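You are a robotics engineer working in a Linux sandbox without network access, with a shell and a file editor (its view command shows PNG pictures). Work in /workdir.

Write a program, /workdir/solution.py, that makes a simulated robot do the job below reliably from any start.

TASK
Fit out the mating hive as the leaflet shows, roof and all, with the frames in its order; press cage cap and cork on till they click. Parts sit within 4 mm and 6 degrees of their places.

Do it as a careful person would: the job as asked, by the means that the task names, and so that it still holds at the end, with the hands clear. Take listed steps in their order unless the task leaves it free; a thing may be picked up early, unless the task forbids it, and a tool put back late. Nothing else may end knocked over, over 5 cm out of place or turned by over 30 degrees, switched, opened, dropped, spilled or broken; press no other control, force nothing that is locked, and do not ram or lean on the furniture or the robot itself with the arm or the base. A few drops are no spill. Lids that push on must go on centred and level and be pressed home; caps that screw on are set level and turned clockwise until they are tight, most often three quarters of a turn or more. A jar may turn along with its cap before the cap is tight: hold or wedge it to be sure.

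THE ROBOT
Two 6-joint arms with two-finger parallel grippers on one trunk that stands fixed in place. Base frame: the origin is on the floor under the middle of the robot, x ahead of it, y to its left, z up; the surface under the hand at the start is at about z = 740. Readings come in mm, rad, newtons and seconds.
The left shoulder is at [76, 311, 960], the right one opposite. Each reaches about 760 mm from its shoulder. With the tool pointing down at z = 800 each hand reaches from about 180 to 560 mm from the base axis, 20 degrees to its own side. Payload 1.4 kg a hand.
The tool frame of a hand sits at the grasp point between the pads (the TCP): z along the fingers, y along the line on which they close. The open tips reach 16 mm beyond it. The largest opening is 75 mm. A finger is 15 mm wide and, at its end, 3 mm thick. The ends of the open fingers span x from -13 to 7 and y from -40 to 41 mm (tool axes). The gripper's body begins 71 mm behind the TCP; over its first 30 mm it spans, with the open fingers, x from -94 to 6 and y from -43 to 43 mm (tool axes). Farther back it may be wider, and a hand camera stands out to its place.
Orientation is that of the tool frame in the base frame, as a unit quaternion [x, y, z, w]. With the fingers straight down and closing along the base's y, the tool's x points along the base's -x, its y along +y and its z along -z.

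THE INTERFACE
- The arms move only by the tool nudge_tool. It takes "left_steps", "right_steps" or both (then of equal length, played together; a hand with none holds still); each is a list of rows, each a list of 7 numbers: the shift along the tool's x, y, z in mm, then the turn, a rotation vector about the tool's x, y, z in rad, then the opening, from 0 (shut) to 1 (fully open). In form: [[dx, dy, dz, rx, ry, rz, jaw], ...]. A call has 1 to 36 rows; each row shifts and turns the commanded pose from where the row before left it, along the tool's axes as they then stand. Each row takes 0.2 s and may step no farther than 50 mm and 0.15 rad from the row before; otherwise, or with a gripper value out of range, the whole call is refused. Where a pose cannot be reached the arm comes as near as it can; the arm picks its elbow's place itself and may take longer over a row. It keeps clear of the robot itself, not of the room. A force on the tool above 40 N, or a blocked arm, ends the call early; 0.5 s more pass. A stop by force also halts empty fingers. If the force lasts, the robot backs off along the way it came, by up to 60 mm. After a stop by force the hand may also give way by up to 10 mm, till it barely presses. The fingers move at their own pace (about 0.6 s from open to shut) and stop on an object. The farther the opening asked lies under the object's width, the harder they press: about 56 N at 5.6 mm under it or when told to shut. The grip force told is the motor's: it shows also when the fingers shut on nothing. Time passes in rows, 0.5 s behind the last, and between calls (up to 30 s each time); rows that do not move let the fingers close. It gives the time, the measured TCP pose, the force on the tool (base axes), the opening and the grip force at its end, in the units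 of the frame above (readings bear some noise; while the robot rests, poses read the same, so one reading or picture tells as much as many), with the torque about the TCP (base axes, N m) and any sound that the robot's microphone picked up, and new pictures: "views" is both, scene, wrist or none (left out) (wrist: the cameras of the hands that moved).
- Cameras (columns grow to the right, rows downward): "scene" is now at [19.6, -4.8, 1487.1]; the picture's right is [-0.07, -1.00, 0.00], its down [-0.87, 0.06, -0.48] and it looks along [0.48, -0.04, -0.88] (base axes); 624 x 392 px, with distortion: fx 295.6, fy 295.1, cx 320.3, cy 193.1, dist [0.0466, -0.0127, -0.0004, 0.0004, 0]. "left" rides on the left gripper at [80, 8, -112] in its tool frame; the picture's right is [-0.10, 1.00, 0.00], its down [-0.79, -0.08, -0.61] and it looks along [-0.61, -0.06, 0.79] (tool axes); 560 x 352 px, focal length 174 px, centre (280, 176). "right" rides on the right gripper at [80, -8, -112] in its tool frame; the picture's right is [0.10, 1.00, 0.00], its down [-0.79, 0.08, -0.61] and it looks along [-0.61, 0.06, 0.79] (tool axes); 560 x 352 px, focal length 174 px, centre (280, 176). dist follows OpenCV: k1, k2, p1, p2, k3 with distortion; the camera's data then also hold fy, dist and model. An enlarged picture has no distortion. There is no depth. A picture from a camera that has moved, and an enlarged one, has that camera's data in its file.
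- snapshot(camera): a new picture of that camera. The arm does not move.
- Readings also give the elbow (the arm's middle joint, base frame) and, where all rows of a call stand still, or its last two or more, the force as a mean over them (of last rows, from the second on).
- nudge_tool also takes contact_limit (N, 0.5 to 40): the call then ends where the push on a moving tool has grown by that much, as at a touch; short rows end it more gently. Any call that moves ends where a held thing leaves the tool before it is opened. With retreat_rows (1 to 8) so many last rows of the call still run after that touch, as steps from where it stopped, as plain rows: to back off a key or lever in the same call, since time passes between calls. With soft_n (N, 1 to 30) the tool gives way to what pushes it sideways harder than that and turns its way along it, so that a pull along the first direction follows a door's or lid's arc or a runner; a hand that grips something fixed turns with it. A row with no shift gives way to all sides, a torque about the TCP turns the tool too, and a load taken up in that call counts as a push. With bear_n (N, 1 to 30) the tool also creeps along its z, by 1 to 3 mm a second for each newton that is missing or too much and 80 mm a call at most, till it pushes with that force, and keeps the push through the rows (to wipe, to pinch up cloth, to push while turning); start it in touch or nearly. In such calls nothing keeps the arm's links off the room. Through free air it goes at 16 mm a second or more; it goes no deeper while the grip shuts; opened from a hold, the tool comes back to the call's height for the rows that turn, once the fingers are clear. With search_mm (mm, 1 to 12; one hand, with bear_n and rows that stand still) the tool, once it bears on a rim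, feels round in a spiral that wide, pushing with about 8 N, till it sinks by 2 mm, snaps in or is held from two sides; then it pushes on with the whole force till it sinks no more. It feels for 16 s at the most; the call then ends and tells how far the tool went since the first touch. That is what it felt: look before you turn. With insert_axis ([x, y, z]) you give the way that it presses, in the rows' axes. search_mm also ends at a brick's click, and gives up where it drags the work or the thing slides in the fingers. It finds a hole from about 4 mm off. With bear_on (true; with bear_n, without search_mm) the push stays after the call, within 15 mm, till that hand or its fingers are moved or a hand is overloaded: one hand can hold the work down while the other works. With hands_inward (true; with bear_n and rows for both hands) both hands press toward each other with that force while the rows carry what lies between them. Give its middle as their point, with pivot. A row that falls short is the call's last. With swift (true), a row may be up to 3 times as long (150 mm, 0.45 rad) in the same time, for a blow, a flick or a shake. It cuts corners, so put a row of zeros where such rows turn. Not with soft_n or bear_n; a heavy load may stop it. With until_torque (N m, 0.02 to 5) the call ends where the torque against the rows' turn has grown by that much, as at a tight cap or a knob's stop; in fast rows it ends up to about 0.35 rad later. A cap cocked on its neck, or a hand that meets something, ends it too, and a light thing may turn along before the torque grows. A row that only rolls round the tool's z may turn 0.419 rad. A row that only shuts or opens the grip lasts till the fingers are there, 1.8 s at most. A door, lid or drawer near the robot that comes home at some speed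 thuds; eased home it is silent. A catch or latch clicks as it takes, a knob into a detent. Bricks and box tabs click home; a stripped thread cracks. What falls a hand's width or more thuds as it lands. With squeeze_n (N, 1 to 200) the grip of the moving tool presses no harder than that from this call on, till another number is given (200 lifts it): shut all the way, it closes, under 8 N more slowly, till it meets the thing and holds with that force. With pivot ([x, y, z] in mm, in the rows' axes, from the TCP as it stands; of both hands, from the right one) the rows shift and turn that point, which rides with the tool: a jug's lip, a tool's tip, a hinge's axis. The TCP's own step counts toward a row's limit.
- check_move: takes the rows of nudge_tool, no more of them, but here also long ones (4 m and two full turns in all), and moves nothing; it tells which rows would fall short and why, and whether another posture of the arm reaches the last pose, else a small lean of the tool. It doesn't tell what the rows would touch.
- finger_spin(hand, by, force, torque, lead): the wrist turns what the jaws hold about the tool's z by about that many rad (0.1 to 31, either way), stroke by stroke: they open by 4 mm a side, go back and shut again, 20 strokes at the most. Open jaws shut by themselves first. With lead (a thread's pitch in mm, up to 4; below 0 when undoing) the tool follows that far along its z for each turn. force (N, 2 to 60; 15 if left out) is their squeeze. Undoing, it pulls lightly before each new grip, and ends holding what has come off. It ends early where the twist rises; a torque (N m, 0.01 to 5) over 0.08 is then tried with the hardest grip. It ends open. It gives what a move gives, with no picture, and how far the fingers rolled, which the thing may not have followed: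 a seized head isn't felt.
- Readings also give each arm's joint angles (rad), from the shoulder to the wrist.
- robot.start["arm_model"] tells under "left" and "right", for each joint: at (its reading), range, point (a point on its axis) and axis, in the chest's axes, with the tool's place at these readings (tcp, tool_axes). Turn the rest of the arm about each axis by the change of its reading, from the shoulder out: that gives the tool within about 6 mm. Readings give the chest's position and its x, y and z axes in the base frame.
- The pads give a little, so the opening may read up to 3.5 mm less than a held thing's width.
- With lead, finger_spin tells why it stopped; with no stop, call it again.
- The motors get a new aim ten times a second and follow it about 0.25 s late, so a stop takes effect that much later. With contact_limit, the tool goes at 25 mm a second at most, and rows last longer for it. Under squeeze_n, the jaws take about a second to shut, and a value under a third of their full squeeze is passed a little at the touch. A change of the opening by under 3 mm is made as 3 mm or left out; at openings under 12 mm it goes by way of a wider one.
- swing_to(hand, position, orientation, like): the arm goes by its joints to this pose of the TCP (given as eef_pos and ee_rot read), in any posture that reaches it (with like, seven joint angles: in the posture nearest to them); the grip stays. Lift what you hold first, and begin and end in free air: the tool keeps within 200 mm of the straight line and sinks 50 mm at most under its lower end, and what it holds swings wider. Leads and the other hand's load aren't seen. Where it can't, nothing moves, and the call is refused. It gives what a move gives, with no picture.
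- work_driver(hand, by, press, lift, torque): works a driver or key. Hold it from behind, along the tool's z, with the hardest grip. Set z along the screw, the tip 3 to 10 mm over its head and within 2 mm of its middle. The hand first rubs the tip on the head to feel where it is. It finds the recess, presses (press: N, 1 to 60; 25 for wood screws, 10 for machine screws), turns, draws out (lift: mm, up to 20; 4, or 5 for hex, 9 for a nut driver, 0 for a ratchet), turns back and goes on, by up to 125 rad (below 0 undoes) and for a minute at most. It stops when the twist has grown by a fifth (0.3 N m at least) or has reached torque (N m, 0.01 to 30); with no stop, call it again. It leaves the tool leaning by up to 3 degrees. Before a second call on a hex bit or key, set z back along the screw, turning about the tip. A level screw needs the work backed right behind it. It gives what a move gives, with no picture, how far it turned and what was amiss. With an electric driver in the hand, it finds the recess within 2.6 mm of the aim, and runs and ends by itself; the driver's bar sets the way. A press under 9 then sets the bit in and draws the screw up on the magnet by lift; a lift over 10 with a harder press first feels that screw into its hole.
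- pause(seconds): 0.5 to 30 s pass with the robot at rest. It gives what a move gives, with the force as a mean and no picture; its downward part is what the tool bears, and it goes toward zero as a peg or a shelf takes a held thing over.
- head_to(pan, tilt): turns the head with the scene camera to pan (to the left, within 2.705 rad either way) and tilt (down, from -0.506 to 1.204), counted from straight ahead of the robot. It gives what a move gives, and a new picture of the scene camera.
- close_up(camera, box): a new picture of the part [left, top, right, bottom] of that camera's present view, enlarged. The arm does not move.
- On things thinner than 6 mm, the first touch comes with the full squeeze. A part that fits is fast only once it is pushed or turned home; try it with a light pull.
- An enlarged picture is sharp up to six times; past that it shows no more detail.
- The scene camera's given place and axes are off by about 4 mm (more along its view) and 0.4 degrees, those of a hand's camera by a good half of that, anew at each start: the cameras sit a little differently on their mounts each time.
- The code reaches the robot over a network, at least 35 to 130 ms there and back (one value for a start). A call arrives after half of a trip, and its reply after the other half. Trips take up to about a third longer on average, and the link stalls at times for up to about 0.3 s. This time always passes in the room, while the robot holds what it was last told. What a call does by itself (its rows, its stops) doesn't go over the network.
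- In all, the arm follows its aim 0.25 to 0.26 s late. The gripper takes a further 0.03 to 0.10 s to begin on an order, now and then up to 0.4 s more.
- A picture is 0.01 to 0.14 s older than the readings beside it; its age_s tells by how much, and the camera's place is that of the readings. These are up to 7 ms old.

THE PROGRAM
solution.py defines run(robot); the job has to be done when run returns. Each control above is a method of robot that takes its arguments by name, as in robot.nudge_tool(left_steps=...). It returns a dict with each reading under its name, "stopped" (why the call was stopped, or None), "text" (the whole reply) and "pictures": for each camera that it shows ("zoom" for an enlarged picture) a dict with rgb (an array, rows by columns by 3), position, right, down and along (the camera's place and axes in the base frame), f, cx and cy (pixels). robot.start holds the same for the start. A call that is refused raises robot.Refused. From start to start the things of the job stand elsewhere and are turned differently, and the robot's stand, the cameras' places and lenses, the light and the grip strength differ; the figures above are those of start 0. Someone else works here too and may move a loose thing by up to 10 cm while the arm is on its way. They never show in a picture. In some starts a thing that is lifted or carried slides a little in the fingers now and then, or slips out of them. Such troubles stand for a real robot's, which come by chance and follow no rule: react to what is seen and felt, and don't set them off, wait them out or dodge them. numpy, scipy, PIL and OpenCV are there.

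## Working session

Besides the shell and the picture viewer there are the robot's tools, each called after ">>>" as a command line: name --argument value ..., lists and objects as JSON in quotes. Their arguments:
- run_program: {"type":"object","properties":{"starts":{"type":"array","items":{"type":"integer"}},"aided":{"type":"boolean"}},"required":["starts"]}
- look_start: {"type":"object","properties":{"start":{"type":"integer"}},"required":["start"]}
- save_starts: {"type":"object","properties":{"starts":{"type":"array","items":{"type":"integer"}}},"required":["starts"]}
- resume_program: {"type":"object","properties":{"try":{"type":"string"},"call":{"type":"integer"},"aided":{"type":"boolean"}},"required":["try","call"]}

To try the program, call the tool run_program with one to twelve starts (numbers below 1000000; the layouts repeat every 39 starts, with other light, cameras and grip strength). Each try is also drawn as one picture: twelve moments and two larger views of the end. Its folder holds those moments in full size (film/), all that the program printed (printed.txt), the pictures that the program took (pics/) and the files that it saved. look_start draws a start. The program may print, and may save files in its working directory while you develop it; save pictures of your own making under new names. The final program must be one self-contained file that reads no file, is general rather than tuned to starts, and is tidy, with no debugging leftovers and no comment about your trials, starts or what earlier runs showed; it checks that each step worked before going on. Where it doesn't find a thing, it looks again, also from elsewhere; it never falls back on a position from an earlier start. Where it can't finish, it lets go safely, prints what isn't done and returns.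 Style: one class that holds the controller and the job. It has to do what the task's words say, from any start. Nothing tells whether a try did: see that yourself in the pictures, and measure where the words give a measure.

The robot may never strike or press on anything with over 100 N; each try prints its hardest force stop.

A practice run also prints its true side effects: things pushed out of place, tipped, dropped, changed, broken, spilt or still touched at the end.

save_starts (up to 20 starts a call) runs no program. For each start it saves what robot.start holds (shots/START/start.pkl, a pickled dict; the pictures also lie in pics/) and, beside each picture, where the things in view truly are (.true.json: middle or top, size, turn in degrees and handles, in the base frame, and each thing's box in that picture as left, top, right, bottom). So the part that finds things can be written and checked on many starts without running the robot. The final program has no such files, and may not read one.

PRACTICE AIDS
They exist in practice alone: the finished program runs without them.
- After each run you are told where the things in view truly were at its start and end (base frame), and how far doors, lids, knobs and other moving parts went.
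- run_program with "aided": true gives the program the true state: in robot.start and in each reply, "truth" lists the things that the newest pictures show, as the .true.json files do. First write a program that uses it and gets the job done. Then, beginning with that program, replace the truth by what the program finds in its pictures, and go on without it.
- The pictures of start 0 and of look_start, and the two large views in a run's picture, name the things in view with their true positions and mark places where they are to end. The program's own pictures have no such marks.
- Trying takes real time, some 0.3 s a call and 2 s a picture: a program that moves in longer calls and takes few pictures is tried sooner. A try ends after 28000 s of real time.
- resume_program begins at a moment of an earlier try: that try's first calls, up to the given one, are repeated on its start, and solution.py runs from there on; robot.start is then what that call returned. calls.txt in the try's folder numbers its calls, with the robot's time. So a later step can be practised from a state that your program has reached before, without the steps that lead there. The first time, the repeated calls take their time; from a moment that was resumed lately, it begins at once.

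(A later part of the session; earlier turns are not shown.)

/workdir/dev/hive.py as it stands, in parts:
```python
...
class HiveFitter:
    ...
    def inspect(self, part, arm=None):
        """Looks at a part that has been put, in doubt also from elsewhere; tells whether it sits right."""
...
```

```bash
cd /workdir; cat src/75_handle.py; cat src/78_job.py
```

```text
    # ------------------------------------------------------------ taking and putting

    def reach_in(self, arm, goal, weights):
        """Brings the open fingers straight to a pose; where they meet something, draws them back. Tells whether they got there."""
        self.settle(arm, goal @ BACKING[2], 8 * Z, weights, 1.6, 4)
        for back in (22, 11, 0):
            target = goal @ pose(-back * Z)
            self.glide(arm, [target], 6, no_loads)
            if (inverse(target) @ tool_of(arm))[2, 3] < -7:
                self.relax(arm)
                self.glide(arm, [tool_of(arm) @ pose((back - 26) * Z)], 6, no_loads)
                return False
            if back > 20:
                self.settle(arm, target, 8 * Z, weights, 2, 2)
        return True

    def pinch(self, thing, move):
        """Brings the fingers round a thing and shuts them."""
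        arm, self.at_hand = self.arms[move.hand], (grasps_of(thing.kind), move.tool)
        self.travel(arm, thing.at @ move.tool @ BACKING[-1], move.openings[0])
        self.sight(arm, thing)
        weights = miss_weights((thing.at @ move.tool)[:3, 2], 0.7, 25)
        self.glide(arm, [thing.at @ move.tool @ BACKING[2]])
        self.settle(arm, thing.at @ move.tool @ BACKING[2], 8 * Z, weights, 2.5, 2)
        for _ in range(3):
            self.sight(arm, thing, focus=around(thing.at @ move.tool, 45))
            goal = thing.at @ move.tool
            if self.reach_in(arm, roomiest(goal, arm.hand, arm.jaw, self.obstacles()), weights):
                break
        else:
            raise RuntimeError(f"the fingers meet something by the {thing.name}")
        self.settle(arm, goal, 8 * Z, weights, 1.6, 3)
        self.set_jaws(arm, 0)
        if abs(arm.opening - move.width + 1) > min(3.5, move.width / 2 + 0.5):
            raise RuntimeError(f"the {thing.name} isn't between the fingers")
        return arm

    def take(self, thing, move):
        """Grasps a thing and lifts it clear."""
        arm = self.pinch(thing, move)
        off = inverse(tool_of(arm)) @ thing.at @ move.tool
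        thing.base = None
        arm.held, arm.width, arm.origin, arm.way_out = thing, arm.opening, move, []
        arm.grip = arm.first_grip = pose(off[:3, 3] * [1, 0, 1], turn_of(off) * Y) @ inverse(move.tool)
        if len(move.leave) > 1:
            arm.sag = arm.sag + give(arm.hand, arm.q, wrench_at(middle_of(thing), WEIGHTS.get(thing.kind, 0) * Z))
            self.glide(arm, pose(move.leave[1:, :3, 3] - move.leave[0, :3, 3]) @ tool_of(arm))
        return arm

    def let_go(self, arm, opening):
        """Opens the fingers and draws them back."""
        self.relax(arm)
        arm.held = None
        self.set_jaws(arm, opening)
        arm.sag, arm.jump = np.zeros(6), JUMP
        back = tool_of(arm) @ BACKING
        balls = carry_balls(back, hand_balls(arm.hand, arm.opening))
        margins = np.min([gaps(balls, self.obstacles(), 2.0).min(1), off_robot(balls) - 8, over_table(balls)], axis=0)
        free = np.minimum.accumulate((solve(arm.hand, back)[1] > -0.03) & (margins > margins[0] - 3))
        if free[1]:
            self.glide(arm, back[free][1:], leeway=ROUGHLY)

    def feed(self, arm, at, point, lag=5.5):
        """Brings the held thing to a pose, in short strides at first; gives how far a point of it has stayed behind."""
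        goal, point = at @ inverse(arm.grip), carry(arm.grip, point)
        way = carry(goal, point) - carry(tool_of(arm), point)
        length, weights = np.linalg.norm(way), miss_weights(Z, 1, max(np.linalg.norm(arm.held.shape.half), 40))

        def behind(target):
            return (carry(target, point) - carry(tool_of(arm), point)) @ unit(way)

        for done in [*(done for done in (3, 6, 9, 12) if done < length - 2), length]:
            target = pose((done - length) * unit(way)) @ goal
            if behind(target) > 14:
                self.glide(arm, [pose(-4 * unit(way)) @ target], 8, no_loads)
            for _ in range(2 * int(behind(target) < 16)):
                self.nudge(arm, np.linspace(arm.aim, correction(arm, target, point, weights).aim, 3)[1:])
                if behind(target) < lag - 1.3:
                    break
            else:
                break
        return behind(goal)

    def press(self, arm, force, till_click):
        """Pushes with the fingers, harder and harder up to a force; not if they slide on what they hold."""
        start, postures, height = arm.aim, arm.q + offsets_of(arm), tool_of(arm)[2, 3]
        for newtons in np.arange(np.linalg.norm(force), 0, -6)[::-1]:
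            if till_click and (clicked(self.heard) or arm.held and height - tool_of(arm)[2, 3] > 6):
                break
            aim = start + give(arm.hand, postures, wrench_at(tool_of(arm)[:3, 3], newtons * unit(force)))
            try:
                self.nudge(arm, [(arm.aim + aim) / 2, aim, aim])
            except RuntimeError:
                break

    def click_home(self, arm, part):
        """Presses on the top of a part that hasn't clicked yet, with the shut fingers."""
        if not clicked(self.heard):
            self.set_jaws(arm, 0)
            tool, base = tool_of(arm), self.things[part.base]
            tip = np.array([np.clip(-45 * tool[2, 0], -4.5, 4.5), 0, 15.5])
            for height in (25, 12, 9):
                top = carry(base.at @ part.seat, 2 * SHAPES[part.kind].middle)
                goal = pose(top + height * Z - carry(tool, tip)) @ tool
                self.glide(arm, [goal], 8)
                self.settle(arm, goal, tip, miss_weights(Z, 0.5, 10), 1.5, 3)
                if height > 10:
                    self.look(arm, unsure=base)
            self.glide(arm, [pose(-9 * Z) @ goal], 4, no_loads)
            self.press(arm, -36 * Z, True)
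            self.relax(arm)
            self.glide(arm, [pose(30 * Z) @ goal])
        if not clicked(self.heard):
            raise RuntimeError(f"the {part.name} doesn't click")
        self.clicked.add(part.name)

    def set_down(self, arm, way, opening):
        """Puts the held thing on the table, or back where it was."""
        thing = arm.held
        self.travel(arm, way[-1] @ inverse(arm.grip))
        for attempt in range(3):
            if attempt:
                self.relax(arm)
                self.glide(arm, [way[-1] @ inverse(arm.grip)], 8, no_loads, ROUGHLY)
            self.look(arm, with_head=bool(attempt))
            self.settle(arm, way[-1] @ inverse(arm.grip), carry(arm.grip, thing.shape.middle), miss_weights(Z, 0.3, 60), 2.5, 3)
            if self.feed(arm, pose(-2.5 * Z) @ way[0], thing.shape.middle) < 11:
                break
        self.let_go(arm, opening)
        thing.at = pose((middle_of(thing) - carry(way[0], thing.shape.middle)) * [1, 1, 0]) @ way[0]
        self.sight(arm, thing)

    def line_up(self, arm, target, at, point, weights, within):
        """Looks and corrects till a point of the held thing stays where a pose in a target's axes wants it.

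        Gives how well the last look bore the held thing out.
        """
        for turn in range(4):
            goal, tip = target.at @ at @ inverse(arm.grip), carry(arm.grip, point)
            if turn and correction(arm, goal, tip, weights).miss < 1.3 * within:
                break
            self.settle(arm, goal, tip, weights, within if turn else 2.5)
            if turn < 3:
                focus = np.r_[corners_of(arm.held), around(arm.held.at @ pose(point), 40)]
                shown = support(self.look(arm, focus, with_head=True, unsure=target), arm.held)
        return shown

    def insert(self, arm, part, way, gates, engaged):
        """Brings the held part in along its way (in its base's axes); where it catches, it is drawn back and aimed anew."""
        thing, base, radius = arm.held, self.things[part.base], np.linalg.norm(arm.held.shape.half[:2])
        outward = base.at[:3, :3] @ part.outward
        sideways = unit(np.cross(base.at[:3, :3].T @ tool_of(arm)[:3, :3] @ CAMERA_SIGHT, part.outward))
        dithers = pose(DITHERS @ [np.cross(part.outward, sideways), sideways])
        weights, home = miss_weights(outward, 0.4, max(radius, 15)), np.allclose(way[0, :3, 3], part.seat[:3, 3], atol=1)
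        self.heard, arm.way_out = "", base.at @ way
        for gate in sorted(gates, reverse=True):
            point, beyond = gates[gate], max([other for other in gates if other < gate], default=0)
            target = self.things[part.guide] if part.guide and beyond else base
            marks = way if target is base else inverse(SEATS[target.name]) @ way
            for attempt, dither in enumerate(dithers):
                if attempt:
                    depth = (carry(target.at @ marks[gate], point) - carry(thing.at, point)) @ outward
                    self.relax(arm)
                    self.glide(arm, [pose(depth * outward) @ tool_of(arm)], 8, no_loads)
                elif engaged:
                    squared = base.at @ way[0]
                    squared[:3, 3] += carry(thing.at, point) - carry(squared, point)
                    self.glide(arm, [squared @ inverse(arm.grip)], 4, no_loads)
                elif gate == max(gates):
                    self.glide(arm, [target.at @ marks[gate] @ inverse(arm.grip)], 8, no_loads)
                if attempt or not engaged:
                    within = 1.5 if radius > 120 or beyond and not is_small(thing) else 1.0
                    if self.line_up(arm, target, dither @ marks[gate], point, weights, within) < 0.2 and gate < max(gates):
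                        raise RuntimeError(f"the {thing.name} has turned in the fingers")
                    if gate > beyond + 1:
                        self.glide(arm, target.at @ dither @ marks[gate - 1:beyond:-1] @ inverse(arm.grip), 3, no_loads)
                end = marks[beyond] if beyond else pose(-1.5 * part.outward) @ dither @ marks[0]
                if self.feed(arm, target.at @ end, point, part.lag) < max(part.lag, home * (not beyond) * part.depth / 4):
                    break
            else:
                raise RuntimeError(f"the {thing.name} doesn't go in")
        if home:
            self.press(arm, -part.push * outward, part.push == CLICKING_PUSH)
        if part.centred:
            self.line_up(arm, base, way[0], 0 * Z, miss_weights(Z, 0, radius), 1.2)

    # ------------------------------------------------------------ the job

    def reserved(self):
        """The rack's own place, while it is away."""
        return [] if self.rack_home is None else [body("rack", self.rack_home, "place of the rack")]

    def best_stand(self, staying, kept_clear=()):
        things = self.things | {place.name: place for place in self.reserved()}
        return choose_stand(things, self.ground, staying, self.poor_stands, kept_clear)

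    def stops_for(self, thing, kept_clear=(), rests=1):
        """Ways to set a thing down, in its first few rests, that leave the floor before the entrance free."""
        due = self.due()[0]
        apron = [body("apron", self.things["box"].at)] * (due in STEPS[:2] and (due.name != thing.name or bool(kept_clear)))
        return [way for rest in rests_of(thing.kind)[:rests]
                for way in free_stops(thing.kind, rest, self.obstacles(thing), [*apron, *self.reserved(), *kept_clear], self.ground)
                if mismatch(thing.kind, way[0], thing.at) > 25]

    def open_ways(self, thing, ways, ignored):
        loose = [other for other in self.obstacles(thing, *ignored) if other.kind in CLEARING and not other.base]
        return [way for way in ways if gaps(carry_balls(way, filling(thing.kind)), loose).min() > 0]

    def plan(self, thing, goals, ignored=()):
        """The moves that take a thing to one of some ways, were some other things gone; None if there are none."""
        obstacles, upright = self.obstacles(thing, *ignored), thing.at[2, :3] @ rests_of(thing.kind)[0][2, :3] > 0.9
        return choose_moves(grasps_of(thing.kind), lifting_way(thing.kind, thing.at, obstacles), self.open_ways(thing, goals, ignored),
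                            partial(self.stops_for, thing, rests=1 if upright else 4), obstacles, self.ground)

    def plan_shoves(self, thing, goals, ignored=()):
        """Strokes that bring a thing to where a hand can take it, and then the moves to its goals; None if there are none."""
        grasps, obstacles = grasps_of(thing.kind), self.obstacles(thing, *ignored)
        goals = [way for way in self.open_ways(thing, goals, ignored) if len(goals) > 1 or best_hold(grasps, way, obstacles)]
        if not goals or corners_of(thing)[:, 2].min() > TABLE + 3:
            return None
        priors = np.tile(np.where(np.isfinite(rough_costs(grasps, turned_about(thing))).any((0, 1)), DETOUR, np.inf), (2, 1))
        if len(goals) == 1:
            balls = carry_balls(goals[0][0] @ grasps.tools, hand_balls("left", grasps.widths + 9))
            suited = np.isfinite(rough_costs(grasps, goals)[0]) & (gaps(balls, obstacles).min(1) > 1)
            priors -= DETOUR * np.repeat(suited.reshape(2, -1, grasps.alike).any(2), grasps.alike, axis=1)
        with_rake = any(other.kind == "float" and not other.base for other in self.obstacles(thing))
        chains = ((chain, body(thing.kind, chain[-1].poses[-1], thing.name))
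                  for chain in choose_shoves(thing, priors + grasps.costs, obstacles, self.ground, with_rake))
        for chain, shoved_thing in islice((pair for pair in chains if lifting_cost(pair[1], obstacles) < np.inf), 8):
            moves = self.plan(shoved_thing, goals, ignored)
            if moves:
                return chain + moves
        return None

    def move_to_stop(self, thing, move):
        self.set_down(self.take(thing, move), move.join, move.openings[1])

    def clear_away(self, thing, kept_clear, staying):
        """Takes a loose thing a step toward a place where it is out of the way; tells whether it could."""
        if thing.kind == "box":
            stand = self.best_stand(staying, kept_clear)
            return len(stand.route) > 1 and self.move_box(stand, staying)
        if self.cleared.count(thing.name) > 12:
            return False
        self.cleared.append(thing.name)
        vacated = self.vacated.get(thing.name, [])
        for lanes in [vacated + kept_clear, kept_clear][not vacated:]:
            stops = self.stops_for(thing, lanes) or self.stops_for(thing, kept_clear[-2:])
            moves = self.plan(thing, stops)
            if moves:
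                break
        if self.unblock(thing, stops, moves, staying):
            return True
        if moves:
            self.vacated[thing.name] = vacated + kept_clear
            self.move_to_stop(thing, moves[0])
        return bool(moves)

    def unblock(self, thing, goals, moves, staying):
        """Clears away what keeps the hand off a thing, or shoves that, if the moves to its goals are poor or none; tells whether it did."""
        limit = price(moves) - DETOUR - 3
        if limit < 4:
            return False
        ends = np.array([[*middle_of(thing), 0], *[[*way[-1, :3, 3], 0] for way in goals if len(goals) == 1]])
        near = [other for other in self.obstacles(thing, *staying) if not other.base and gaps(ends, [other], 240.0).min() < 240]
        loose = sorted((other for other in near if other.kind in CLEARING), key=lambda other: -CLEARING[other.kind])
        boxes = [other for other in near if other.kind == "box"]

        def better_moves(*arguments):
            others = self.plan(*arguments)
            return others if price(others) < limit else None

        planners = [better_moves] if moves else [self.plan, self.plan_shoves]
        for ignored, planner in list(product([[], *filter(None, (loose, boxes and boxes + loose))], planners))[1:]:
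            found = planner(thing, goals, ignored)
            if not found:
                continue
            aside = [other for other in ignored if gaps(carry_balls(other.at, filling(other.kind)), lanes_of(thing, found)).min() > 5]
            for spared in [aside, *([other] for other in ignored)]:
                fewer = [other for other in ignored if not among(other, spared)]
                without = 0 < len(fewer) < len(ignored) and planner(thing, goals, fewer)
                ignored, found = (fewer, without) if without else (ignored, found)
            if not ignored:
                self.shove(thing, found[0])
                return True
            if len(staying) < 3 and any(self.clear_away(other, lanes_of(thing, found), [*staying, thing]) for other in ignored[::-1]):
                return True
        return not moves and len(staying) < 3 and self.slide_aside(thing, goals, loose, staying)

    def in_rack(self):
        racks = [thing for thing in self.obstacles() if thing.kind == "rack"]
        return [thing for rack in racks for thing in self.obstacles(rack)
                if (np.abs(carry(inverse(rack.at), middle_of(thing))[:2]) < (125, 55)).all()]

    @contextmanager
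    def loaded_rack(self):
        """Lets what hangs in the rack count as a part of it for a while."""
        hanging = self.in_rack()
        for thing in hanging:
            thing.base = "rack"
        try:
            yield
        finally:
            for thing in hanging:
                thing.base = None

    def routes_for(self, thing, staying):
        away = thing.kind == "rack" and self.rack_home is not None
        with self.loaded_rack():
            slides = slides_of(thing, self.obstacles() + self.reserved() * (not away), self.ground, staying)
        return routes_near(thing, self.rack_home if away else thing.at, slides)

    def slide(self, thing, berth, staying):
        """Clears one thing out of the way of the box or the rack, or else slides that along its route; tells whether it could."""
        if berth.blockers:
            lanes = [body(thing.kind, at) for at in berth.route]
            return any(self.clear_away(other, lanes, [*staying, thing]) for other in berth.blockers)
        if thing.kind == "rack" and self.rack_home is None:
            self.rack_home = thing.at
        with self.loaded_rack():
            self.drag(thing, smoothed(berth.route))
        return True

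    def would_do(self, thing, goals, ignored, other, at):
        """Tells whether a thing could be got to its goals, were some things gone and another one elsewhere."""
        with self.loaded_rack():
            before = other.at
            self.shift(other, at)
            goals = [at @ inverse(before) @ way for way in goals] if other.kind == "box" and len(goals) == 1 else goals
            found = self.plan(thing, goals, ignored) or self.plan_shoves(thing, goals, ignored)
            self.shift(other, before)
        return bool(found)

    def slide_aside(self, thing, goals, loose, staying):
        """Makes way for a hand where the rack or the open box keeps it off a thing; tells whether it did."""
        heavy = [self.things[name] for name in ("rack", "box")[:2 - bool(self.things["crown board"].base)] if name in self.things]
        heavy = [other for other in heavy if not among(other, staying) and not among(thing, self.in_rack())]
        for other, ignored in [(other, loose) for other in heavy] + [(one, [two, *loose]) for two, one in permutations(heavy, 2)]:
            trial = partial(self.would_do, thing, goals)
            if trial([other, *ignored], other, other.at) and not trial(ignored, other, other.at):
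                for berth in islice(self.routes_for(other, [*staying, thing]), 70):
                    if trial(ignored, other, berth.route[-1]):
                        return self.slide(other, berth, [*staying, thing])
        return False

    def rack_is_back(self):
        return self.rack_home is None or off_place("rack", self.things["rack"].at, self.rack_home) < RACK_LEEWAY + 5

    def put_rack_back(self):
        """Takes the rack a step toward its place; tells whether there is no more to be done about it."""
        if self.rack_is_back():
            return True
        rack, staying = self.things["rack"], [self.things["box"]]
        berth = next(self.routes_for(rack, staying), None)
        return not berth or off_place("rack", berth.route[-1], self.rack_home) > RACK_LEEWAY or not self.slide(rack, berth, staying)

    def shut_in(self, stand):
        """The loose parts that a hand could hardly take when they are due, were the box at the end of its route."""
        fixed, hive = [thing for thing in self.obstacles() if thing.name not in PARTS], [body("box", stand.route[-1])]
        for part in STEPS:
            thing = self.things[part.name]
            if not thing.base and part.kind in CLEARING:
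                if lifting_cost(thing, fixed + hive) > min(lifting_cost(thing, fixed) + 9, 99 if CLEARING[part.kind] < 20 else np.inf):
                    yield thing
            if part.name == "crown board":
                hive.append(body("roof", stand.route[-1] @ SEATS["roof"]))

    def move_box(self, stand, staying, fetched=()):
        """Clears one thing out of the box's way, or else slides the box along its route; tells whether it could."""
        kept_clear = [body("box", at) for at in stand.route] + [body("apron", stand.route[-1])]
        for thing in [*fetched, *stand.blockers]:
            berth = [body("berth", stand.route[-1])] * among(thing, fetched)
            if self.clear_away(thing, berth + kept_clear, staying and [*staying, self.things["box"]]):
                return True
        if len(stand.route) > 1 and not stand.blockers:
            self.drag(self.things["box"], smoothed(stand.route))
            self.look_over(STEPS[:2])
            return True
        return False

    def place_box(self):
        """Turns and slides the box toward where the arms can work on it; tells whether it already stands there."""
        stuck = []
        while len(stuck) < 4:
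            stand = self.best_stand(stuck)
            if self.move_box(stand, [], [] if stuck else list(self.shut_in(stand))):
                return False
            if not stand.blockers:
                break
            stuck += stand.blockers
        return True

    def fetch_shut_in(self):
        """Fetches one of the parts that the closed hive would shut in; tells whether none is left."""
        stand = Record(route=self.things["box"].at[None], blockers=[])
        return not self.move_box(stand, [], list(self.shut_in(stand)))

    def provide(self):
        """While the float can still serve as a rake, brings the last parts to hand; tells whether they all are."""
        box = self.things["box"]
        for part in (part for part in STEPS if part.name in ("crown board", "roof")):
            thing, goals = self.things[part.name], [box.at @ part.way]
            loose = [other for other in self.obstacles(thing) if other.kind in CLEARING and not other.base]
            if not thing.base and not self.plan(thing, goals, loose) and self.unblock(thing, goals, None, [box]):
                return False
        return self.fetch_shut_in()

    def make_room(self, thing):
        """Where no hand can bring a part to its place, first has it looked for anew, then tries another stand for the box."""
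        if thing.name in self.doubted and not self.things["crown board"].base:
            if lifting_cost(thing, self.obstacles(thing)) < np.inf:
                self.poor_stands.append(self.things["box"].at)
            if not self.place_box():
                return
        self.doubted.add(thing.name)
        self.forget(thing)
        raise RuntimeError(f"no hand can bring the {thing.name} to its place")

    def fit_part(self, part):
        """Takes a part a step toward its seat; tells whether it is there."""
        thing, base = self.things[part.name], self.things[part.base]
        seat, gate = base.at @ part.seat, min(part.gates)
        shift, turn = off_seat(part.kind, thing.at, seat)
        engaged = (np.linalg.norm(turn) < 22 * DEG and np.linalg.norm(np.cross(shift, part.outward)) < 13
                   and np.linalg.norm(shift) < part.depth + 8)
        if engaged:
            way, gates = way_home(part), {gate: part.gates[gate]}
            moves = choose_moves(grasps_of(part.kind), thing.at[None], [base.at @ way], list, self.obstacles(thing), self.ground)
        else:
            way, gates = part.way, part.gates
            moves = self.plan(thing, [base.at @ way])
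        if not (engaged and moves) and self.unblock(thing, [base.at @ way], moves, [self.things["box"]]):
            return False
        if not moves:
            self.make_room(thing)
            return False
        if len(moves) > 1:
            self.move_to_stop(thing, moves[0])
            return False
        way = inverse(base.at) @ moves[0].join
        arm = self.take(thing, moves[0])
        if not engaged:
            if is_small(thing) and self.stereo(arm, base.at @ way[max(gates)] @ inverse(arm.grip)) < 1.3 * FAIR_STEREO:
                self.show(arm, base.at @ way[-1] @ inverse(arm.grip), base)
            self.travel(arm, base.at @ way[-1] @ inverse(arm.grip))
            self.sight(arm, base, with_head=True)
            self.glide(arm, base.at @ way[:max(gates):-1] @ inverse(arm.grip))
        self.insert(arm, part, way, gates, engaged and shift @ part.outward > 2.5)
        self.let_go(arm, moves[0].openings[1])
        if part.push == CLICKING_PUSH:
            self.click_home(arm, part)
        return self.inspect(part, arm)

    def sits_right(self, part):
        """Tells whether a part is on its seat, as far as it is known, and if so notes that it is fitted."""
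        thing, seat = self.things[part.name], self.things[part.base].at @ part.seat
        shift, turn = off_seat(part.kind, thing.at, seat)
        shift -= min(shift @ part.outward, 0) * part.outward
        level = np.abs(carry(thing.at, thing.shape.hull)[:, 2] - carry(seat, thing.shape.hull)[:, 2]).max() < 4.5
        placed = np.linalg.norm(shift[:2]) < part.play and abs(turn[2]) * thing.shape.half[:2].max() < part.play + 0.5
        if part.push == CLICKING_PUSH:
            level, placed, shift = part.name in self.clicked, np.linalg.norm(shift) < 12, 0 * shift
        thing.base = part.base if level and placed else None
        if thing.base:
            self.shift(thing, seat @ pose(shift * [1, 1, 0], turn * Z))
        return bool(thing.base)

    def inspect(self, part, arm=None):
        """Looks at a part that has been put, in doubt also from elsewhere; tells whether it sits right."""
        thing, base = self.things[part.name], self.things[part.base]
        thing.base = None
        for again in (False, True):
            seat = nearest(part.kind, base.at @ part.seat, thing.at)
            haunts = [nearest(part.kind, at, seat) for at in base.at @ part.haunts]
            focus, doubts = np.r_[corners_of(thing), around(seat, 30)], {"unsure": thing, "loose": True, "guesses": haunts}
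            if again:
                points = carry(seat, thing.shape.edges[:, :2].mean(1))
                arm = self.face(points, np.ones(len(points)), self.arms.values())
                self.look(arm)
            if arm:
                shown = support(self.look(arm, focus, True, base if part.name == "crown board" else None, **doubts), thing)
            else:
                shown = support(self.interpret([self.head_view(np.r_[focus, corners_of(base)])], **doubts), thing)
            if (shown > 0.25 or again and part.name in self.clicked) and self.sits_right(part):
                return True
            if arm and shown > (0.2 if again else WELL_BORNE):
                return False
        self.forget(thing)
        raise RuntimeError(f"the {part.name} doesn't show at its place")

    def look_over(self, parts):
        """Inspects fitted parts once more, from the head; those that have shifted are due again."""
        for part in parts:
            if self.things[part.name].base:
                for arm in self.arms.values():
                    self.park(arm)
                self.inspect(part)
        return True
```

```bash
cd /workdir; cat src/68_control.py src/70_robot.py src/79_run.py; cat build.py
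```

```text
# ---------------------------------------------------------------- steering a soft arm
# An arm's error has 18 parts: each joint's fixed offset and passing drift, then its camera's shift and turn.

SLACK = np.array([0.25, 1.1, 0.9, 1.1, 0.8, 0.85]) * DEG  # how far friction holds each joint behind its aim
JUMP = np.array([0.1, 0.17, 0.2, 0.27, 0.13, 0.12]) * DEG  # how unevenly each joint slips
MOST_LEAD = 5 * DEG  # how far an aim may run ahead of a joint that is held back
STIFFNESS = np.array([80e3, 80e3, 80e3, 10e3, 10e3, 10e3])  # N mm a rad
DRIFT = 0.4 * DEG
EXACTLY, ROUGHLY = 8, 25  # how far the tool may fall short of a pose at the edge of its reach
WEIGHTS = {"roof": 2.8}  # N; the other parts hardly make an arm sag
ERROR_SPREADS = np.r_[np.array([1.0, 1.8, 2.0, 2.2, 2.0, 2.2]) * DEG, np.full(6, DRIFT), 2, 2, 2, np.full(3, 0.3 * DEG)]
JOINT_CHOICES = np.array(list(product((0, 1), repeat=6)), float)


def joints_of(reply, hand):
    q, side = reply[hand + "_joint angles"], SIDE[hand]
    return np.array([-side * q[0], q[1], q[3], q[4], side * (q[5] - np.pi / 2), -side * q[6]])


def new_arm(hand, start):
    q = joints_of(start, hand)
    usual = solve(hand, pose((400, 150 * SIDE[hand], 820), (0, np.pi, 0)))[0]
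    tip = np.c_[point_rates(hand, usual, forward(hand, usual)[:3, 3])[:3], np.zeros((3, 12))]
    return Record(hand=hand, q=q, aim=q, slack=SLACK, jump=JUMP, sag=np.zeros(6), jaw=FULL_OPENING, opening=FULL_OPENING,
                  mount=inverse(forward(hand, q)) @ camera_pose(start["pictures"][hand]), error=np.zeros(18),
                  doubt=np.linalg.inv(np.diag(ERROR_SPREADS ** -2.0) + tip.T @ tip / 7 ** 2), table=TABLE_TONE,
                  lens=view_of(start["pictures"][hand], pose()), parked=False, calibrated=False,
                  held=None, width=0.0, grip=None, first_grip=None, origin=None, way_out=[])


def offsets_of(arm):
    return arm.error[:6] + arm.error[6:12]


def tool_of(arm):
    return forward(arm.hand, arm.q + offsets_of(arm))


def eye_of(arm):
    return tool_of(arm) @ arm.mount @ pose(arm.error[12:15], arm.error[15:])


def note_posture(arm, q):
    """Takes new joint readings; the drift of a joint that has moved is no longer known."""
    kept = np.r_[np.ones(6), np.exp(-np.abs(q - arm.q) / 0.15), np.ones(6)]
    arm.q, arm.error = q, arm.error * kept
    arm.doubt = arm.doubt * np.outer(kept, kept) + np.diag((1 - kept ** 2) * DRIFT ** 2 + (0.015 * ERROR_SPREADS) ** 2)


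def eye_play(arm):
    """The twists by which a hand's camera may be off, and the arm's error that goes with each."""
    joints = joint_twists(arm.hand, arm.q + offsets_of(arm))
    rates = np.c_[joints, joints, freedoms(eye_of(arm), np.ones(6))]
    twists = np.linalg.cholesky(rates @ arm.doubt @ rates.T)
    return twists, np.linalg.solve(twists, rates @ arm.doubt).T


def point_rates(hand, q, point):
    """How each joint shifts a point that rides on the tool, and how it turns the tool."""
    twists = joint_twists(hand, q)
    return np.r_[twists[:3] + np.cross(twists[3:].T, point).T, twists[3:]]


def within_limits(aims, margin=0.012):
    return np.clip(aims, np.maximum(JOINT_LOW + margin, [-9, -9, ELBOW_CRANK + 0.1, -9, -9, -9]), JOINT_HIGH - margin)


def postures_for(arm, tools, leeway):
    """Postures that bring the TCP within a leeway of some poses, turned as near to them as the joints allow."""
    reached = tools
    for _ in range(5):
        reached = np.concatenate([reached[..., :3], tools[..., 3:]], -1)
        postures = within_limits(solve(arm.hand, reached)[0] - offsets_of(arm), 0.035) + offsets_of(arm)
        reached = forward(arm.hand, postures)
    misses = inverse(tools) @ reached
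    if np.linalg.norm(misses[:, :3, 3], axis=1).max() > leeway or np.linalg.norm(turn_of(misses), axis=1).max() > 0.2 + leeway / 160:
        raise RuntimeError(f"the {arm.hand} arm doesn't reach")
    return postures


def rows_through(poses, jaw):
    """Rows for nudge_tool that lead through poses."""
    rows = []
    for start, end in zip(poses, poses[1:]):
        count = int(max(np.linalg.norm(end[:3, 3] - start[:3, 3]) / 48, np.linalg.norm(turn_of(inverse(start) @ end)) / 0.145))
        marks = between(start, end, np.linspace(0, 1, count + 2))
        steps = inverse(marks[:-1]) @ marks[1:]
        rows += np.c_[steps[:, :3, 3], turn_of(steps), np.full(count + 1, jaw / FULL_OPENING)].tolist()
    return rows


def paced(hand, path, speed):
    """A posture for each row along a path, at a speed in mm a row, easing in and out."""
    lengths = np.r_[0, np.cumsum(span(hand, path[:-1], path[1:]) + 1e-6)]
    tools = forward(hand, path)
    travel = max(np.linalg.norm(np.diff(tools[:, :3, 3], axis=0), axis=1).sum(), 0.6 * lengths[-1])
    count = int(travel / speed) + 2
    strides = np.minimum(np.arange(count) + 0.8, np.arange(count)[::-1] + 0.5).clip(max=2.5)
    marks = np.cumsum(strides) / strides.sum() * lengths[-1]
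    return np.array([np.interp(marks, lengths, angles) for angles in path.T]).T


def aims_for(arm, path):
    """Aims that run ahead of a path by as much as friction holds the joints back; and how each joint ends."""
    reached, senses = arm.q, [np.zeros(6)]
    for q in path:
        moved = np.abs(q - reached) > 0.0014
        senses.append(np.where(moved, np.sign(q - reached), senses[-1]))
        reached = np.where(moved, q, reached)
    senses = np.array(senses[1:] + senses[-1:])
    leads = np.where(senses == 0, 0.6 * (arm.aim - arm.q - arm.sag), senses * arm.slack)
    leads[0] *= 0.75
    return np.r_[[arm.q], path] + arm.sag + leads, senses[-1]


def give(hand, q, wrench):
    """How far the aim must lie beyond a posture for the tool to exert a wrench."""
    return wrench @ joint_twists(hand, q) / STIFFNESS


def no_loads(tools):
    return np.zeros((len(tools), 6))


def clicked(heard):
    return "snap" in heard or "click" in heard


def correction(arm, goal, point, weights):
    """The weighted miss of a point on the tool, and the turns and the aim that mend it with the joints that suit best."""
    at = tool_of(arm)
    miss = weights @ np.r_[carry(goal, point) - carry(at, point), turn_of(goal @ inverse(at))]
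    rates = weights @ point_rates(arm.hand, arm.q + offsets_of(arm), carry(at, point))
    chosen = rates * JOINT_CHOICES[:, None]
    turns = np.linalg.solve(np.swapaxes(chosen, 1, 2) @ chosen + 60 * np.eye(6), (miss @ chosen)[..., None])[..., 0]
    senses, lead = np.sign(turns), (arm.aim - arm.q - arm.sag).clip(-MOST_LEAD, MOST_LEAD)
    leads = np.where(senses == 0, 0.6 * lead, np.where(lead * senses > 0.6 * arm.slack, lead, 0.7 * senses * arm.slack))
    aims = arm.q + turns + arm.sag + leads
    possible = turns + (within_limits(aims) - aims) * JOINT_CHOICES
    left = ((miss - possible @ rates.T) ** 2).sum(1) + 0.5 * JOINT_CHOICES @ ((rates * arm.jump) ** 2).sum(0)
    best = 1 + left[1:].argmin()
    return Record(miss=np.linalg.norm(miss), turns=turns[best], aim=aims[best])


def miss_weights(axis, along, radius):
    """Weights for a miss: less along an axis than across it, and a turn counts by how far it moves a radius."""
    weights = np.diag([1.0, 1, 1, radius, radius, radius])
    weights[:3, :3] -= (1 - along) * np.outer(axis, axis)
    return weights


# ---------------------------------------------------------------- the controller and the job

PARKING = {hand: pose((130, 560 * side, 1000), (0, np.pi, 0)) for hand, side in SIDE.items()}
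OVERVIEW = np.array([(300, 640, TABLE), (300, -660, TABLE), (190, 0, TABLE), (800, 0, TABLE + 90)])
TABLE_SPOTS = np.array(list(product(np.arange(230, 830, 25), np.arange(-575.0, 576, 25))))
LARGE = ("box", "roof", "crown board", "leaflet", "foundation frame", "honey frame", "brood frame", "second brood frame",
         "rack", "feeder", "parts block")
SMALL = ("cap", "cork", "landing board", "float", "cage", "guard")
FAIR_STEREO = 0.3
DITHERS = np.array([(0, 0), (-1.6, 0.6), (1.2, -1.1), (-2, -1.3)])  # shifts of the aim along the camera's sight and across it
PARTS = ("box", *(part.name for part in STEPS))
MOVABLE = ("box", *CLEARING)
TROUBLES = (RuntimeError, LookupError, ValueError)  # a step has gone wrong, or a plan has nothing to choose from
KINDS = {name: name for name in LARGE + SMALL} | {part.name: part.kind for part in STEPS}


class HiveFitter:
    """Keeps track of the arms and of the things on the table, and fits out the hive.

    A move that goes wrong raises RuntimeError; the job then frees its hands, looks again and plans anew.
    """

    def __init__(self, robot):
        self.robot = robot
        self.arms = {hand: new_arm(hand, robot.start) for hand in HANDS}
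        self.head = None
        self.things = {}
        self.lost = {}
        self.ground = None
        self.at_hand = None
        self.cleared = []
        self.doubted = set()
        self.vacated = {}
        self.poor_stands = []
        self.rack_home = None
        self.clicked = set()
        self.heard = ""
        self.dice = np.random.default_rng(0)
        grasps_of.cache_clear()
        strokes_of.cache_clear()

    def obstacles(self, *but):
        """The known things but for some, and what has been fitted on those."""
        names = {rider.name for thing in but if thing for rider in self.riders(thing)}
        return [thing for thing in self.things.values() if thing.name not in names]

    def riders(self, base):
        """A thing and all that has been fitted on it."""
        return [base] + [rider for thing in self.things.values() if thing.base == base.name for rider in self.riders(thing)]

    def foundation(self, thing):
        """The thing itself or, if it is fitted, the loose thing that bears it."""
        return self.foundation(self.things[thing.base]) if thing.base else thing

    def shift(self, thing, at):
        change = at @ inverse(thing.at)
        for rider in self.riders(thing):
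            rider.at = change @ rider.at

    def follow(self, arm, grip):
        if arm.held:
            self.shift(arm.held, tool_of(arm) @ grip)

    def forget(self, thing):
        """Drops what was known of a thing; the arms keep off the place where it was last till it is found."""
        for rider in self.riders(thing):
            del self.things[rider.name]
            self.lost[rider.name] = heap_of(rider, self.obstacles())
            self.clicked.discard(rider.name)

    # ------------------------------------------------------------ moving

    def order(self, control, **arguments):
        """Calls one of the robot's controls and takes in the readings."""
        try:
            reply = getattr(self.robot, control)(**arguments)
        except self.robot.Refused as refusal:
            raise RuntimeError(f"{control} was refused: {refusal}") from refusal
        for hand, arm in self.arms.items():
            if hand + "_opening" in reply:
                note_posture(arm, joints_of(reply, hand))
                arm.opening = reply[hand + "_opening"]
                self.follow(arm, arm.grip)
        self.heard += "".join(line for line in reply.get("text", "").splitlines() if line.startswith("heard"))
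        return reply

    def swing(self, arm, aim):
        at = forward(arm.hand, aim)
        self.order("swing_to", hand=arm.hand, position=at[:3, 3].tolist(),
                   orientation=Rotation.from_matrix(at[:3, :3]).as_quat().tolist())
        arm.aim = aim

    def relax(self, arm):
        """Sets an arm's aim to where it is, so that it presses on nothing."""
        self.swing(arm, within_limits(arm.q + arm.sag))

    def nudge(self, arm, aims, **options):
        aims = within_limits(aims)
        rows = rows_through(forward(arm.hand, np.r_[[arm.aim], aims]), arm.jaw)
        arm.aim, arm.parked = aims[-1], False
        for first in range(0, len(rows), 36):
            reply = self.order("nudge_tool", **{arm.hand + "_steps": rows[first:first + 36]}, **options)
            if reply["stopped"] or "out of reach" in reply["text"]:
                arm.aim = arm.q
                self.relax(arm)
                raise RuntimeError(f"the {arm.hand} arm was {reply['stopped'] or 'short of its aim'}")

    def drive(self, arm, path, speed, loads=None):
        """Leads an arm along postures. loads gives the wrenches for tool poses in touch; in free air it learns its lag."""
        start = arm.q
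        path = paced(arm.hand, np.r_[[start], path - offsets_of(arm)], speed)
        aims, senses = aims_for(arm, path)
        if loads:
            path = np.r_[[start], path] + offsets_of(arm)
            aims += [give(arm.hand, q, wrench) for q, wrench in zip(path, loads(forward(arm.hand, path)))]
        self.nudge(arm, aims)
        if not loads:
            if span(arm.hand, arm.q, path[-1]) > 45 + 35 * bool(arm.held):
                self.relax(arm)
                raise RuntimeError(f"the {arm.hand} arm is held back")
            lag = (arm.aim - arm.q - arm.sag - senses * arm.slack) * (senses * (arm.q - start) > 0.03)
            arm.slack = (arm.slack + 0.1 * senses * lag).clip(0.5 * SLACK, 2 * SLACK)
            arm.sag = arm.sag + (0.5 if arm.held else 0.1) * lag

    def glide(self, arm, poses, speed=12, loads=None, leeway=EXACTLY):
        """Leads the tool in straight lines through poses."""
        corners = [tool_of(arm), *poses]
        line = np.concatenate([between(a, b, np.linspace(0, 1, 7)[1:]) for a, b in zip(corners, corners[1:])])
        self.drive(arm, postures_for(arm, line, leeway), speed, loads)

    def settle(self, arm, goal, point, weights, within, tries=5):
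        """Corrects the arm till a point on the tool is where the goal would put it."""
        for _ in range(tries):
            start, mend = arm.q, correction(arm, goal, point, weights)
            if mend.miss < within:
                return
            self.nudge(arm, [(arm.aim + mend.aim) / 2, mend.aim])
            moved = (arm.q - start) * np.sign(mend.turns)
            arm.jump = np.where(moved > 0.001, np.maximum(JUMP, (arm.jump + moved - np.abs(mend.turns)) / 2), arm.jump)

    def clearance(self, arm, postures):
        """How far an arm and its load would stay, in each of some postures, from all that they must keep off."""
        own, tools = hand_balls(arm.hand, max(arm.opening, arm.jaw)), forward(arm.hand, postures)
        as_read = off_robot(carry_balls(forward(arm.hand, postures - offsets_of(arm)), own))
        if arm.held:
            own = np.r_[own, carry_balls(arm.grip, filling(arm.held.kind))]
        balls = np.concatenate([carry_balls(tools, own), arm_balls(arm.hand, postures)[..., 3:, :]], -2)
        margins = [gaps(balls, [*self.obstacles(arm.held), *self.lost.values()]).min(-1), over_table(balls),
                   off_robot(balls), as_read, (780 - np.abs(balls[..., 1]) - balls[..., 3]).min(-1)]
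        if arm.held:
            margins.append(-10 - off_table(carry(tools @ arm.grip, [arm.held.shape.middle]), self.ground))
        return np.min(margins, axis=0)

    def travel(self, arm, goal, opening=None):
        """Takes the tool through free air to a pose, the other arm out of its way."""
        if goal is not PARKING[arm.hand]:
            self.park(self.arms[OTHER[arm.hand]])
        arm.jaw = arm.jaw if opening is None else min(opening, FULL_OPENING)
        end, clearance = postures_for(arm, goal[None], ROUGHLY)[0], partial(self.clearance, arm)
        for _ in range(3):
            path = find_path(arm.hand, arm.q + offsets_of(arm), end, clearance, self.dice)
            if path is not None:
                return self.thread(arm, np.concatenate([np.linspace(a, b, 13)[1:] for a, b in zip(path, path[1:])]))
            if not self.edge_away(arm):
                break
        raise RuntimeError(f"the {arm.hand} arm finds no way")

    def thread(self, arm, path):
        """Leads an arm along a path; before a narrow end it looks where it truly is, and slows down."""
        margins, speed = self.clearance(arm, path), 26 if arm.held else 34
        roomy = np.flatnonzero(margins > 18)
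        if margins[-1] < 10 and len(roomy):
            self.drive(arm, path[:roomy[-1] + 1], speed)
            self.look(arm)
            path, speed = path[roomy[-1] + 1:], 12
        self.drive(arm, path, speed)

    def edge_away(self, arm):
        """Moves an arm a little, to where it has more room; tells whether there is such a place."""
        start = arm.q + offsets_of(arm)
        nearby = within_limits(arm.q + 0.05 * self.dice.normal(size=(500, 6)), 0.05) + offsets_of(arm)
        margins = self.clearance(arm, np.linspace(start, nearby, 4))
        best = margins.sum(0).argmax()
        if margins[-1, best] < margins[0, best] + 2:
            return False
        self.drive(arm, nearby[[best]], 6, no_loads)
        return True

    def park(self, arm):
        if not arm.parked:
            self.travel(arm, PARKING[arm.hand])
            arm.parked = True

    def set_jaws(self, arm, opening):
        arm.jaw = min(opening, FULL_OPENING)
        self.nudge(arm, [arm.aim] * 2)

    # ------------------------------------------------------------ getting out of trouble

    def way_down(self, arm):
        """The way back for a hand's load or, if that is no longer to be had, the handiest way to set it down."""
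        def ease(way):
            postures, rooms = solve(arm.hand, way[[0, -1]] @ inverse(arm.grip))
            strain = np.abs(within_limits(postures - offsets_of(arm), 0.035) + offsets_of(arm) - postures).max()
            return min(100 * (rooms.min() - 2 * strain), self.clearance(arm, postures[1:])[0], 25)

        if ease(arm.origin.leave) > 2:
            return arm.origin.leave
        return max([arm.origin.leave, *self.stops_for(arm.held, rests=4)], key=lambda way: ease(way) + 5 * way[0, 2, 2])

    def free_hand(self, arm):
        """Puts back what a hand still holds, or else opens it, and parks it."""
        if arm.parked:
            return
        self.relax(arm)
        if arm.held and arm.opening > max(arm.width - 4, 1.5) and len(arm.origin.leave) > 1:
            way, arm.way_out = arm.way_out, []
            if len(way):
                outer = way[np.linalg.norm((way - way[0])[:, :3, 3], axis=1) > np.linalg.norm((arm.held.at - way[0])[:3, 3])]
                self.glide(arm, np.r_[outer[:-1], way[-1:]] @ inverse(arm.grip), 8, no_loads, ROUGHLY)
            self.set_down(arm, self.way_down(arm), arm.origin.openings[0])
        else:
            if arm.held and len(arm.origin.leave) > 1:
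                self.forget(arm.held)
            self.let_go(arm, max(arm.jaw, arm.opening + 10))
        self.park(arm)

    def persist(self, action):
        """Repeats an action till it tells that its aim is met, recovering from troubles; tells whether it was met."""
        troubles, shaken = 0, False
        for _ in range(40):
            try:
                if shaken:
                    for arm in self.arms.values():
                        self.free_hand(arm)
                    self.survey()
                    self.look_over([part for part in STEPS for due in self.due()[:1] if part.name in (due.base, due.guide)])
                shaken, self.at_hand = False, None
                if action():
                    return True
            except TROUBLES as trouble:
                print(f"Trouble: {trouble}.")
                if self.at_hand:
                    shun(*self.at_hand)
                troubles, shaken, self.at_hand = troubles + 1, True, None
                if troubles > 7:
                    break
        return False

    def give_up(self):
        """Leaves both hands empty and clear, as far as that can be done."""
        for arm, _ in product(self.arms.values(), range(3)):
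            try:
                self.free_hand(arm)
            except TROUBLES as trouble:
                print(f"Trouble: {trouble}.")

    def due(self):
        return [part for part in STEPS if part.name not in self.things or not self.things[part.name].base]

    def advance(self):
        """Takes the next part a step toward its seat; tells whether it is there."""
        for part in self.due()[:1]:
            ready = {"float": self.provide, "crown board": self.fetch_shut_in}.get(part.name, lambda: True)
            return ready() and self.fit_part(part) and self.look_over(RECHECKS.get(part.name, []))
        return True

    def run(self):
        going = self.persist(self.survey) and self.persist(self.place_box)
        for _ in range(len(STEPS) + 8):
            self.persist(self.put_rack_back)
            going = going and self.persist(self.advance)
        self.give_up()
        if not self.rack_is_back():
            print("The rack isn't back in its place.")
        print("Not fitted: " + ", ".join(part.name for part in self.due()) + "." if self.due() else "The hive is fitted out.")


def run(robot):
    HiveFitter(robot).run()
import glob,sys
text=''.join(open(f).read() for f in sorted(glob.glob('/workdir/src/*.py')))
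open('/workdir/dev/hive.py','w').write(text)
if len(sys.argv)>1:
    open('/workdir/solution.py','w').write(text+''.join('\n\n'+open('/workdir/dev/'+a+'.py').read() for a in sys.argv[1:] if a!='clean'))
```

```bash
cd /workdir; cat > /tmp/e1.py <<'EOF'
import sys; sys.path[:0]=['/workdir/tools','/workdir']
from ed import *
import inspect, ed
print(inspect.getsource(ed))
EOF
python3 /tmp/e1.py; python3 build.py; grep -n -i -E "truth|open\(|\.json|pickle|imwrite|debug|start [0-9]" dev/hive.py; awk '{l=length($0); if(l>140)a++; if(l>135)b++; if(l>130)c++; if(l>120)d++} END{print a,b,c,d,NR}' dev/hive.py; awk 'length($0)>135{print FILENAME":"FNR": "$0}' src/*.py; head -30 dev/hive.py
```

```text
def sub(p,a,b,n=1):
    p='/workdir/src/'+p if '/' not in p else p; s=open(p).read(); assert s.count(a)>=1,(p,a[:60]); open(p,'w').write(s.replace(a,b) if n==0 else s.replace(a,b,n))
def cut(p,a,b,new):
    p='/workdir/src/'+p if '/' not in p else p; s=open(p).read(); i=s.index(a); j=s.index(b,i) if b else len(s); open(p,'w').write(s[:i]+new+s[j:])

2 3 20 96 3060
src/60_plan.py:99:     return Record(tools=tools.reshape(-1, 4, 4), alike=tools.shape[1], care=CARE.get(kind, 0), widths=np.repeat(widths[keep], tools.shape[1]),
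src/73_survey.py:90:         needs = hidden * ((spots[:, 2] < TABLE + 15) * (0.1 if self.lost else 1.0) + sum(3 * near(heap, 120) for heap in self.lost.values()))
src/78_job.py:75:         """Clears away what keeps the hand off a thing, or shoves that, if the moves to its goals are poor or none; tells whether it did."""
"""Fits out a mating hive with two arms.

Every part is known by its shape. The cameras find the shapes, a planner picks grasps and paths
that keep clear of them, and each step is checked in pictures before the next one begins.
Lengths are in mm, angles in rad, poses are 4x4 matrices (often stacked).
"""
from contextlib import contextmanager
from functools import cache, partial
from heapq import heappop, heappush
from itertools import islice, permutations, product
from types import SimpleNamespace as Record

import cv2
import numpy as np
from scipy.linalg import expm
from scipy.sparse import csr_matrix
from scipy.sparse.csgraph import dijkstra
from scipy.spatial import ConvexHull
from scipy.spatial.transform import Rotation

X, Y, Z = np.eye(3)
DEG = np.pi / 180
TABLE = 740.0


# ---------------------------------------------------------------- poses

def pose(place=(0, 0, 0), turn=(0, 0, 0)):
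    """Pose from a position and a rotation vector."""
    place, turn = np.broadcast_arrays(np.asarray(place, float), np.asarray(turn, float))
```

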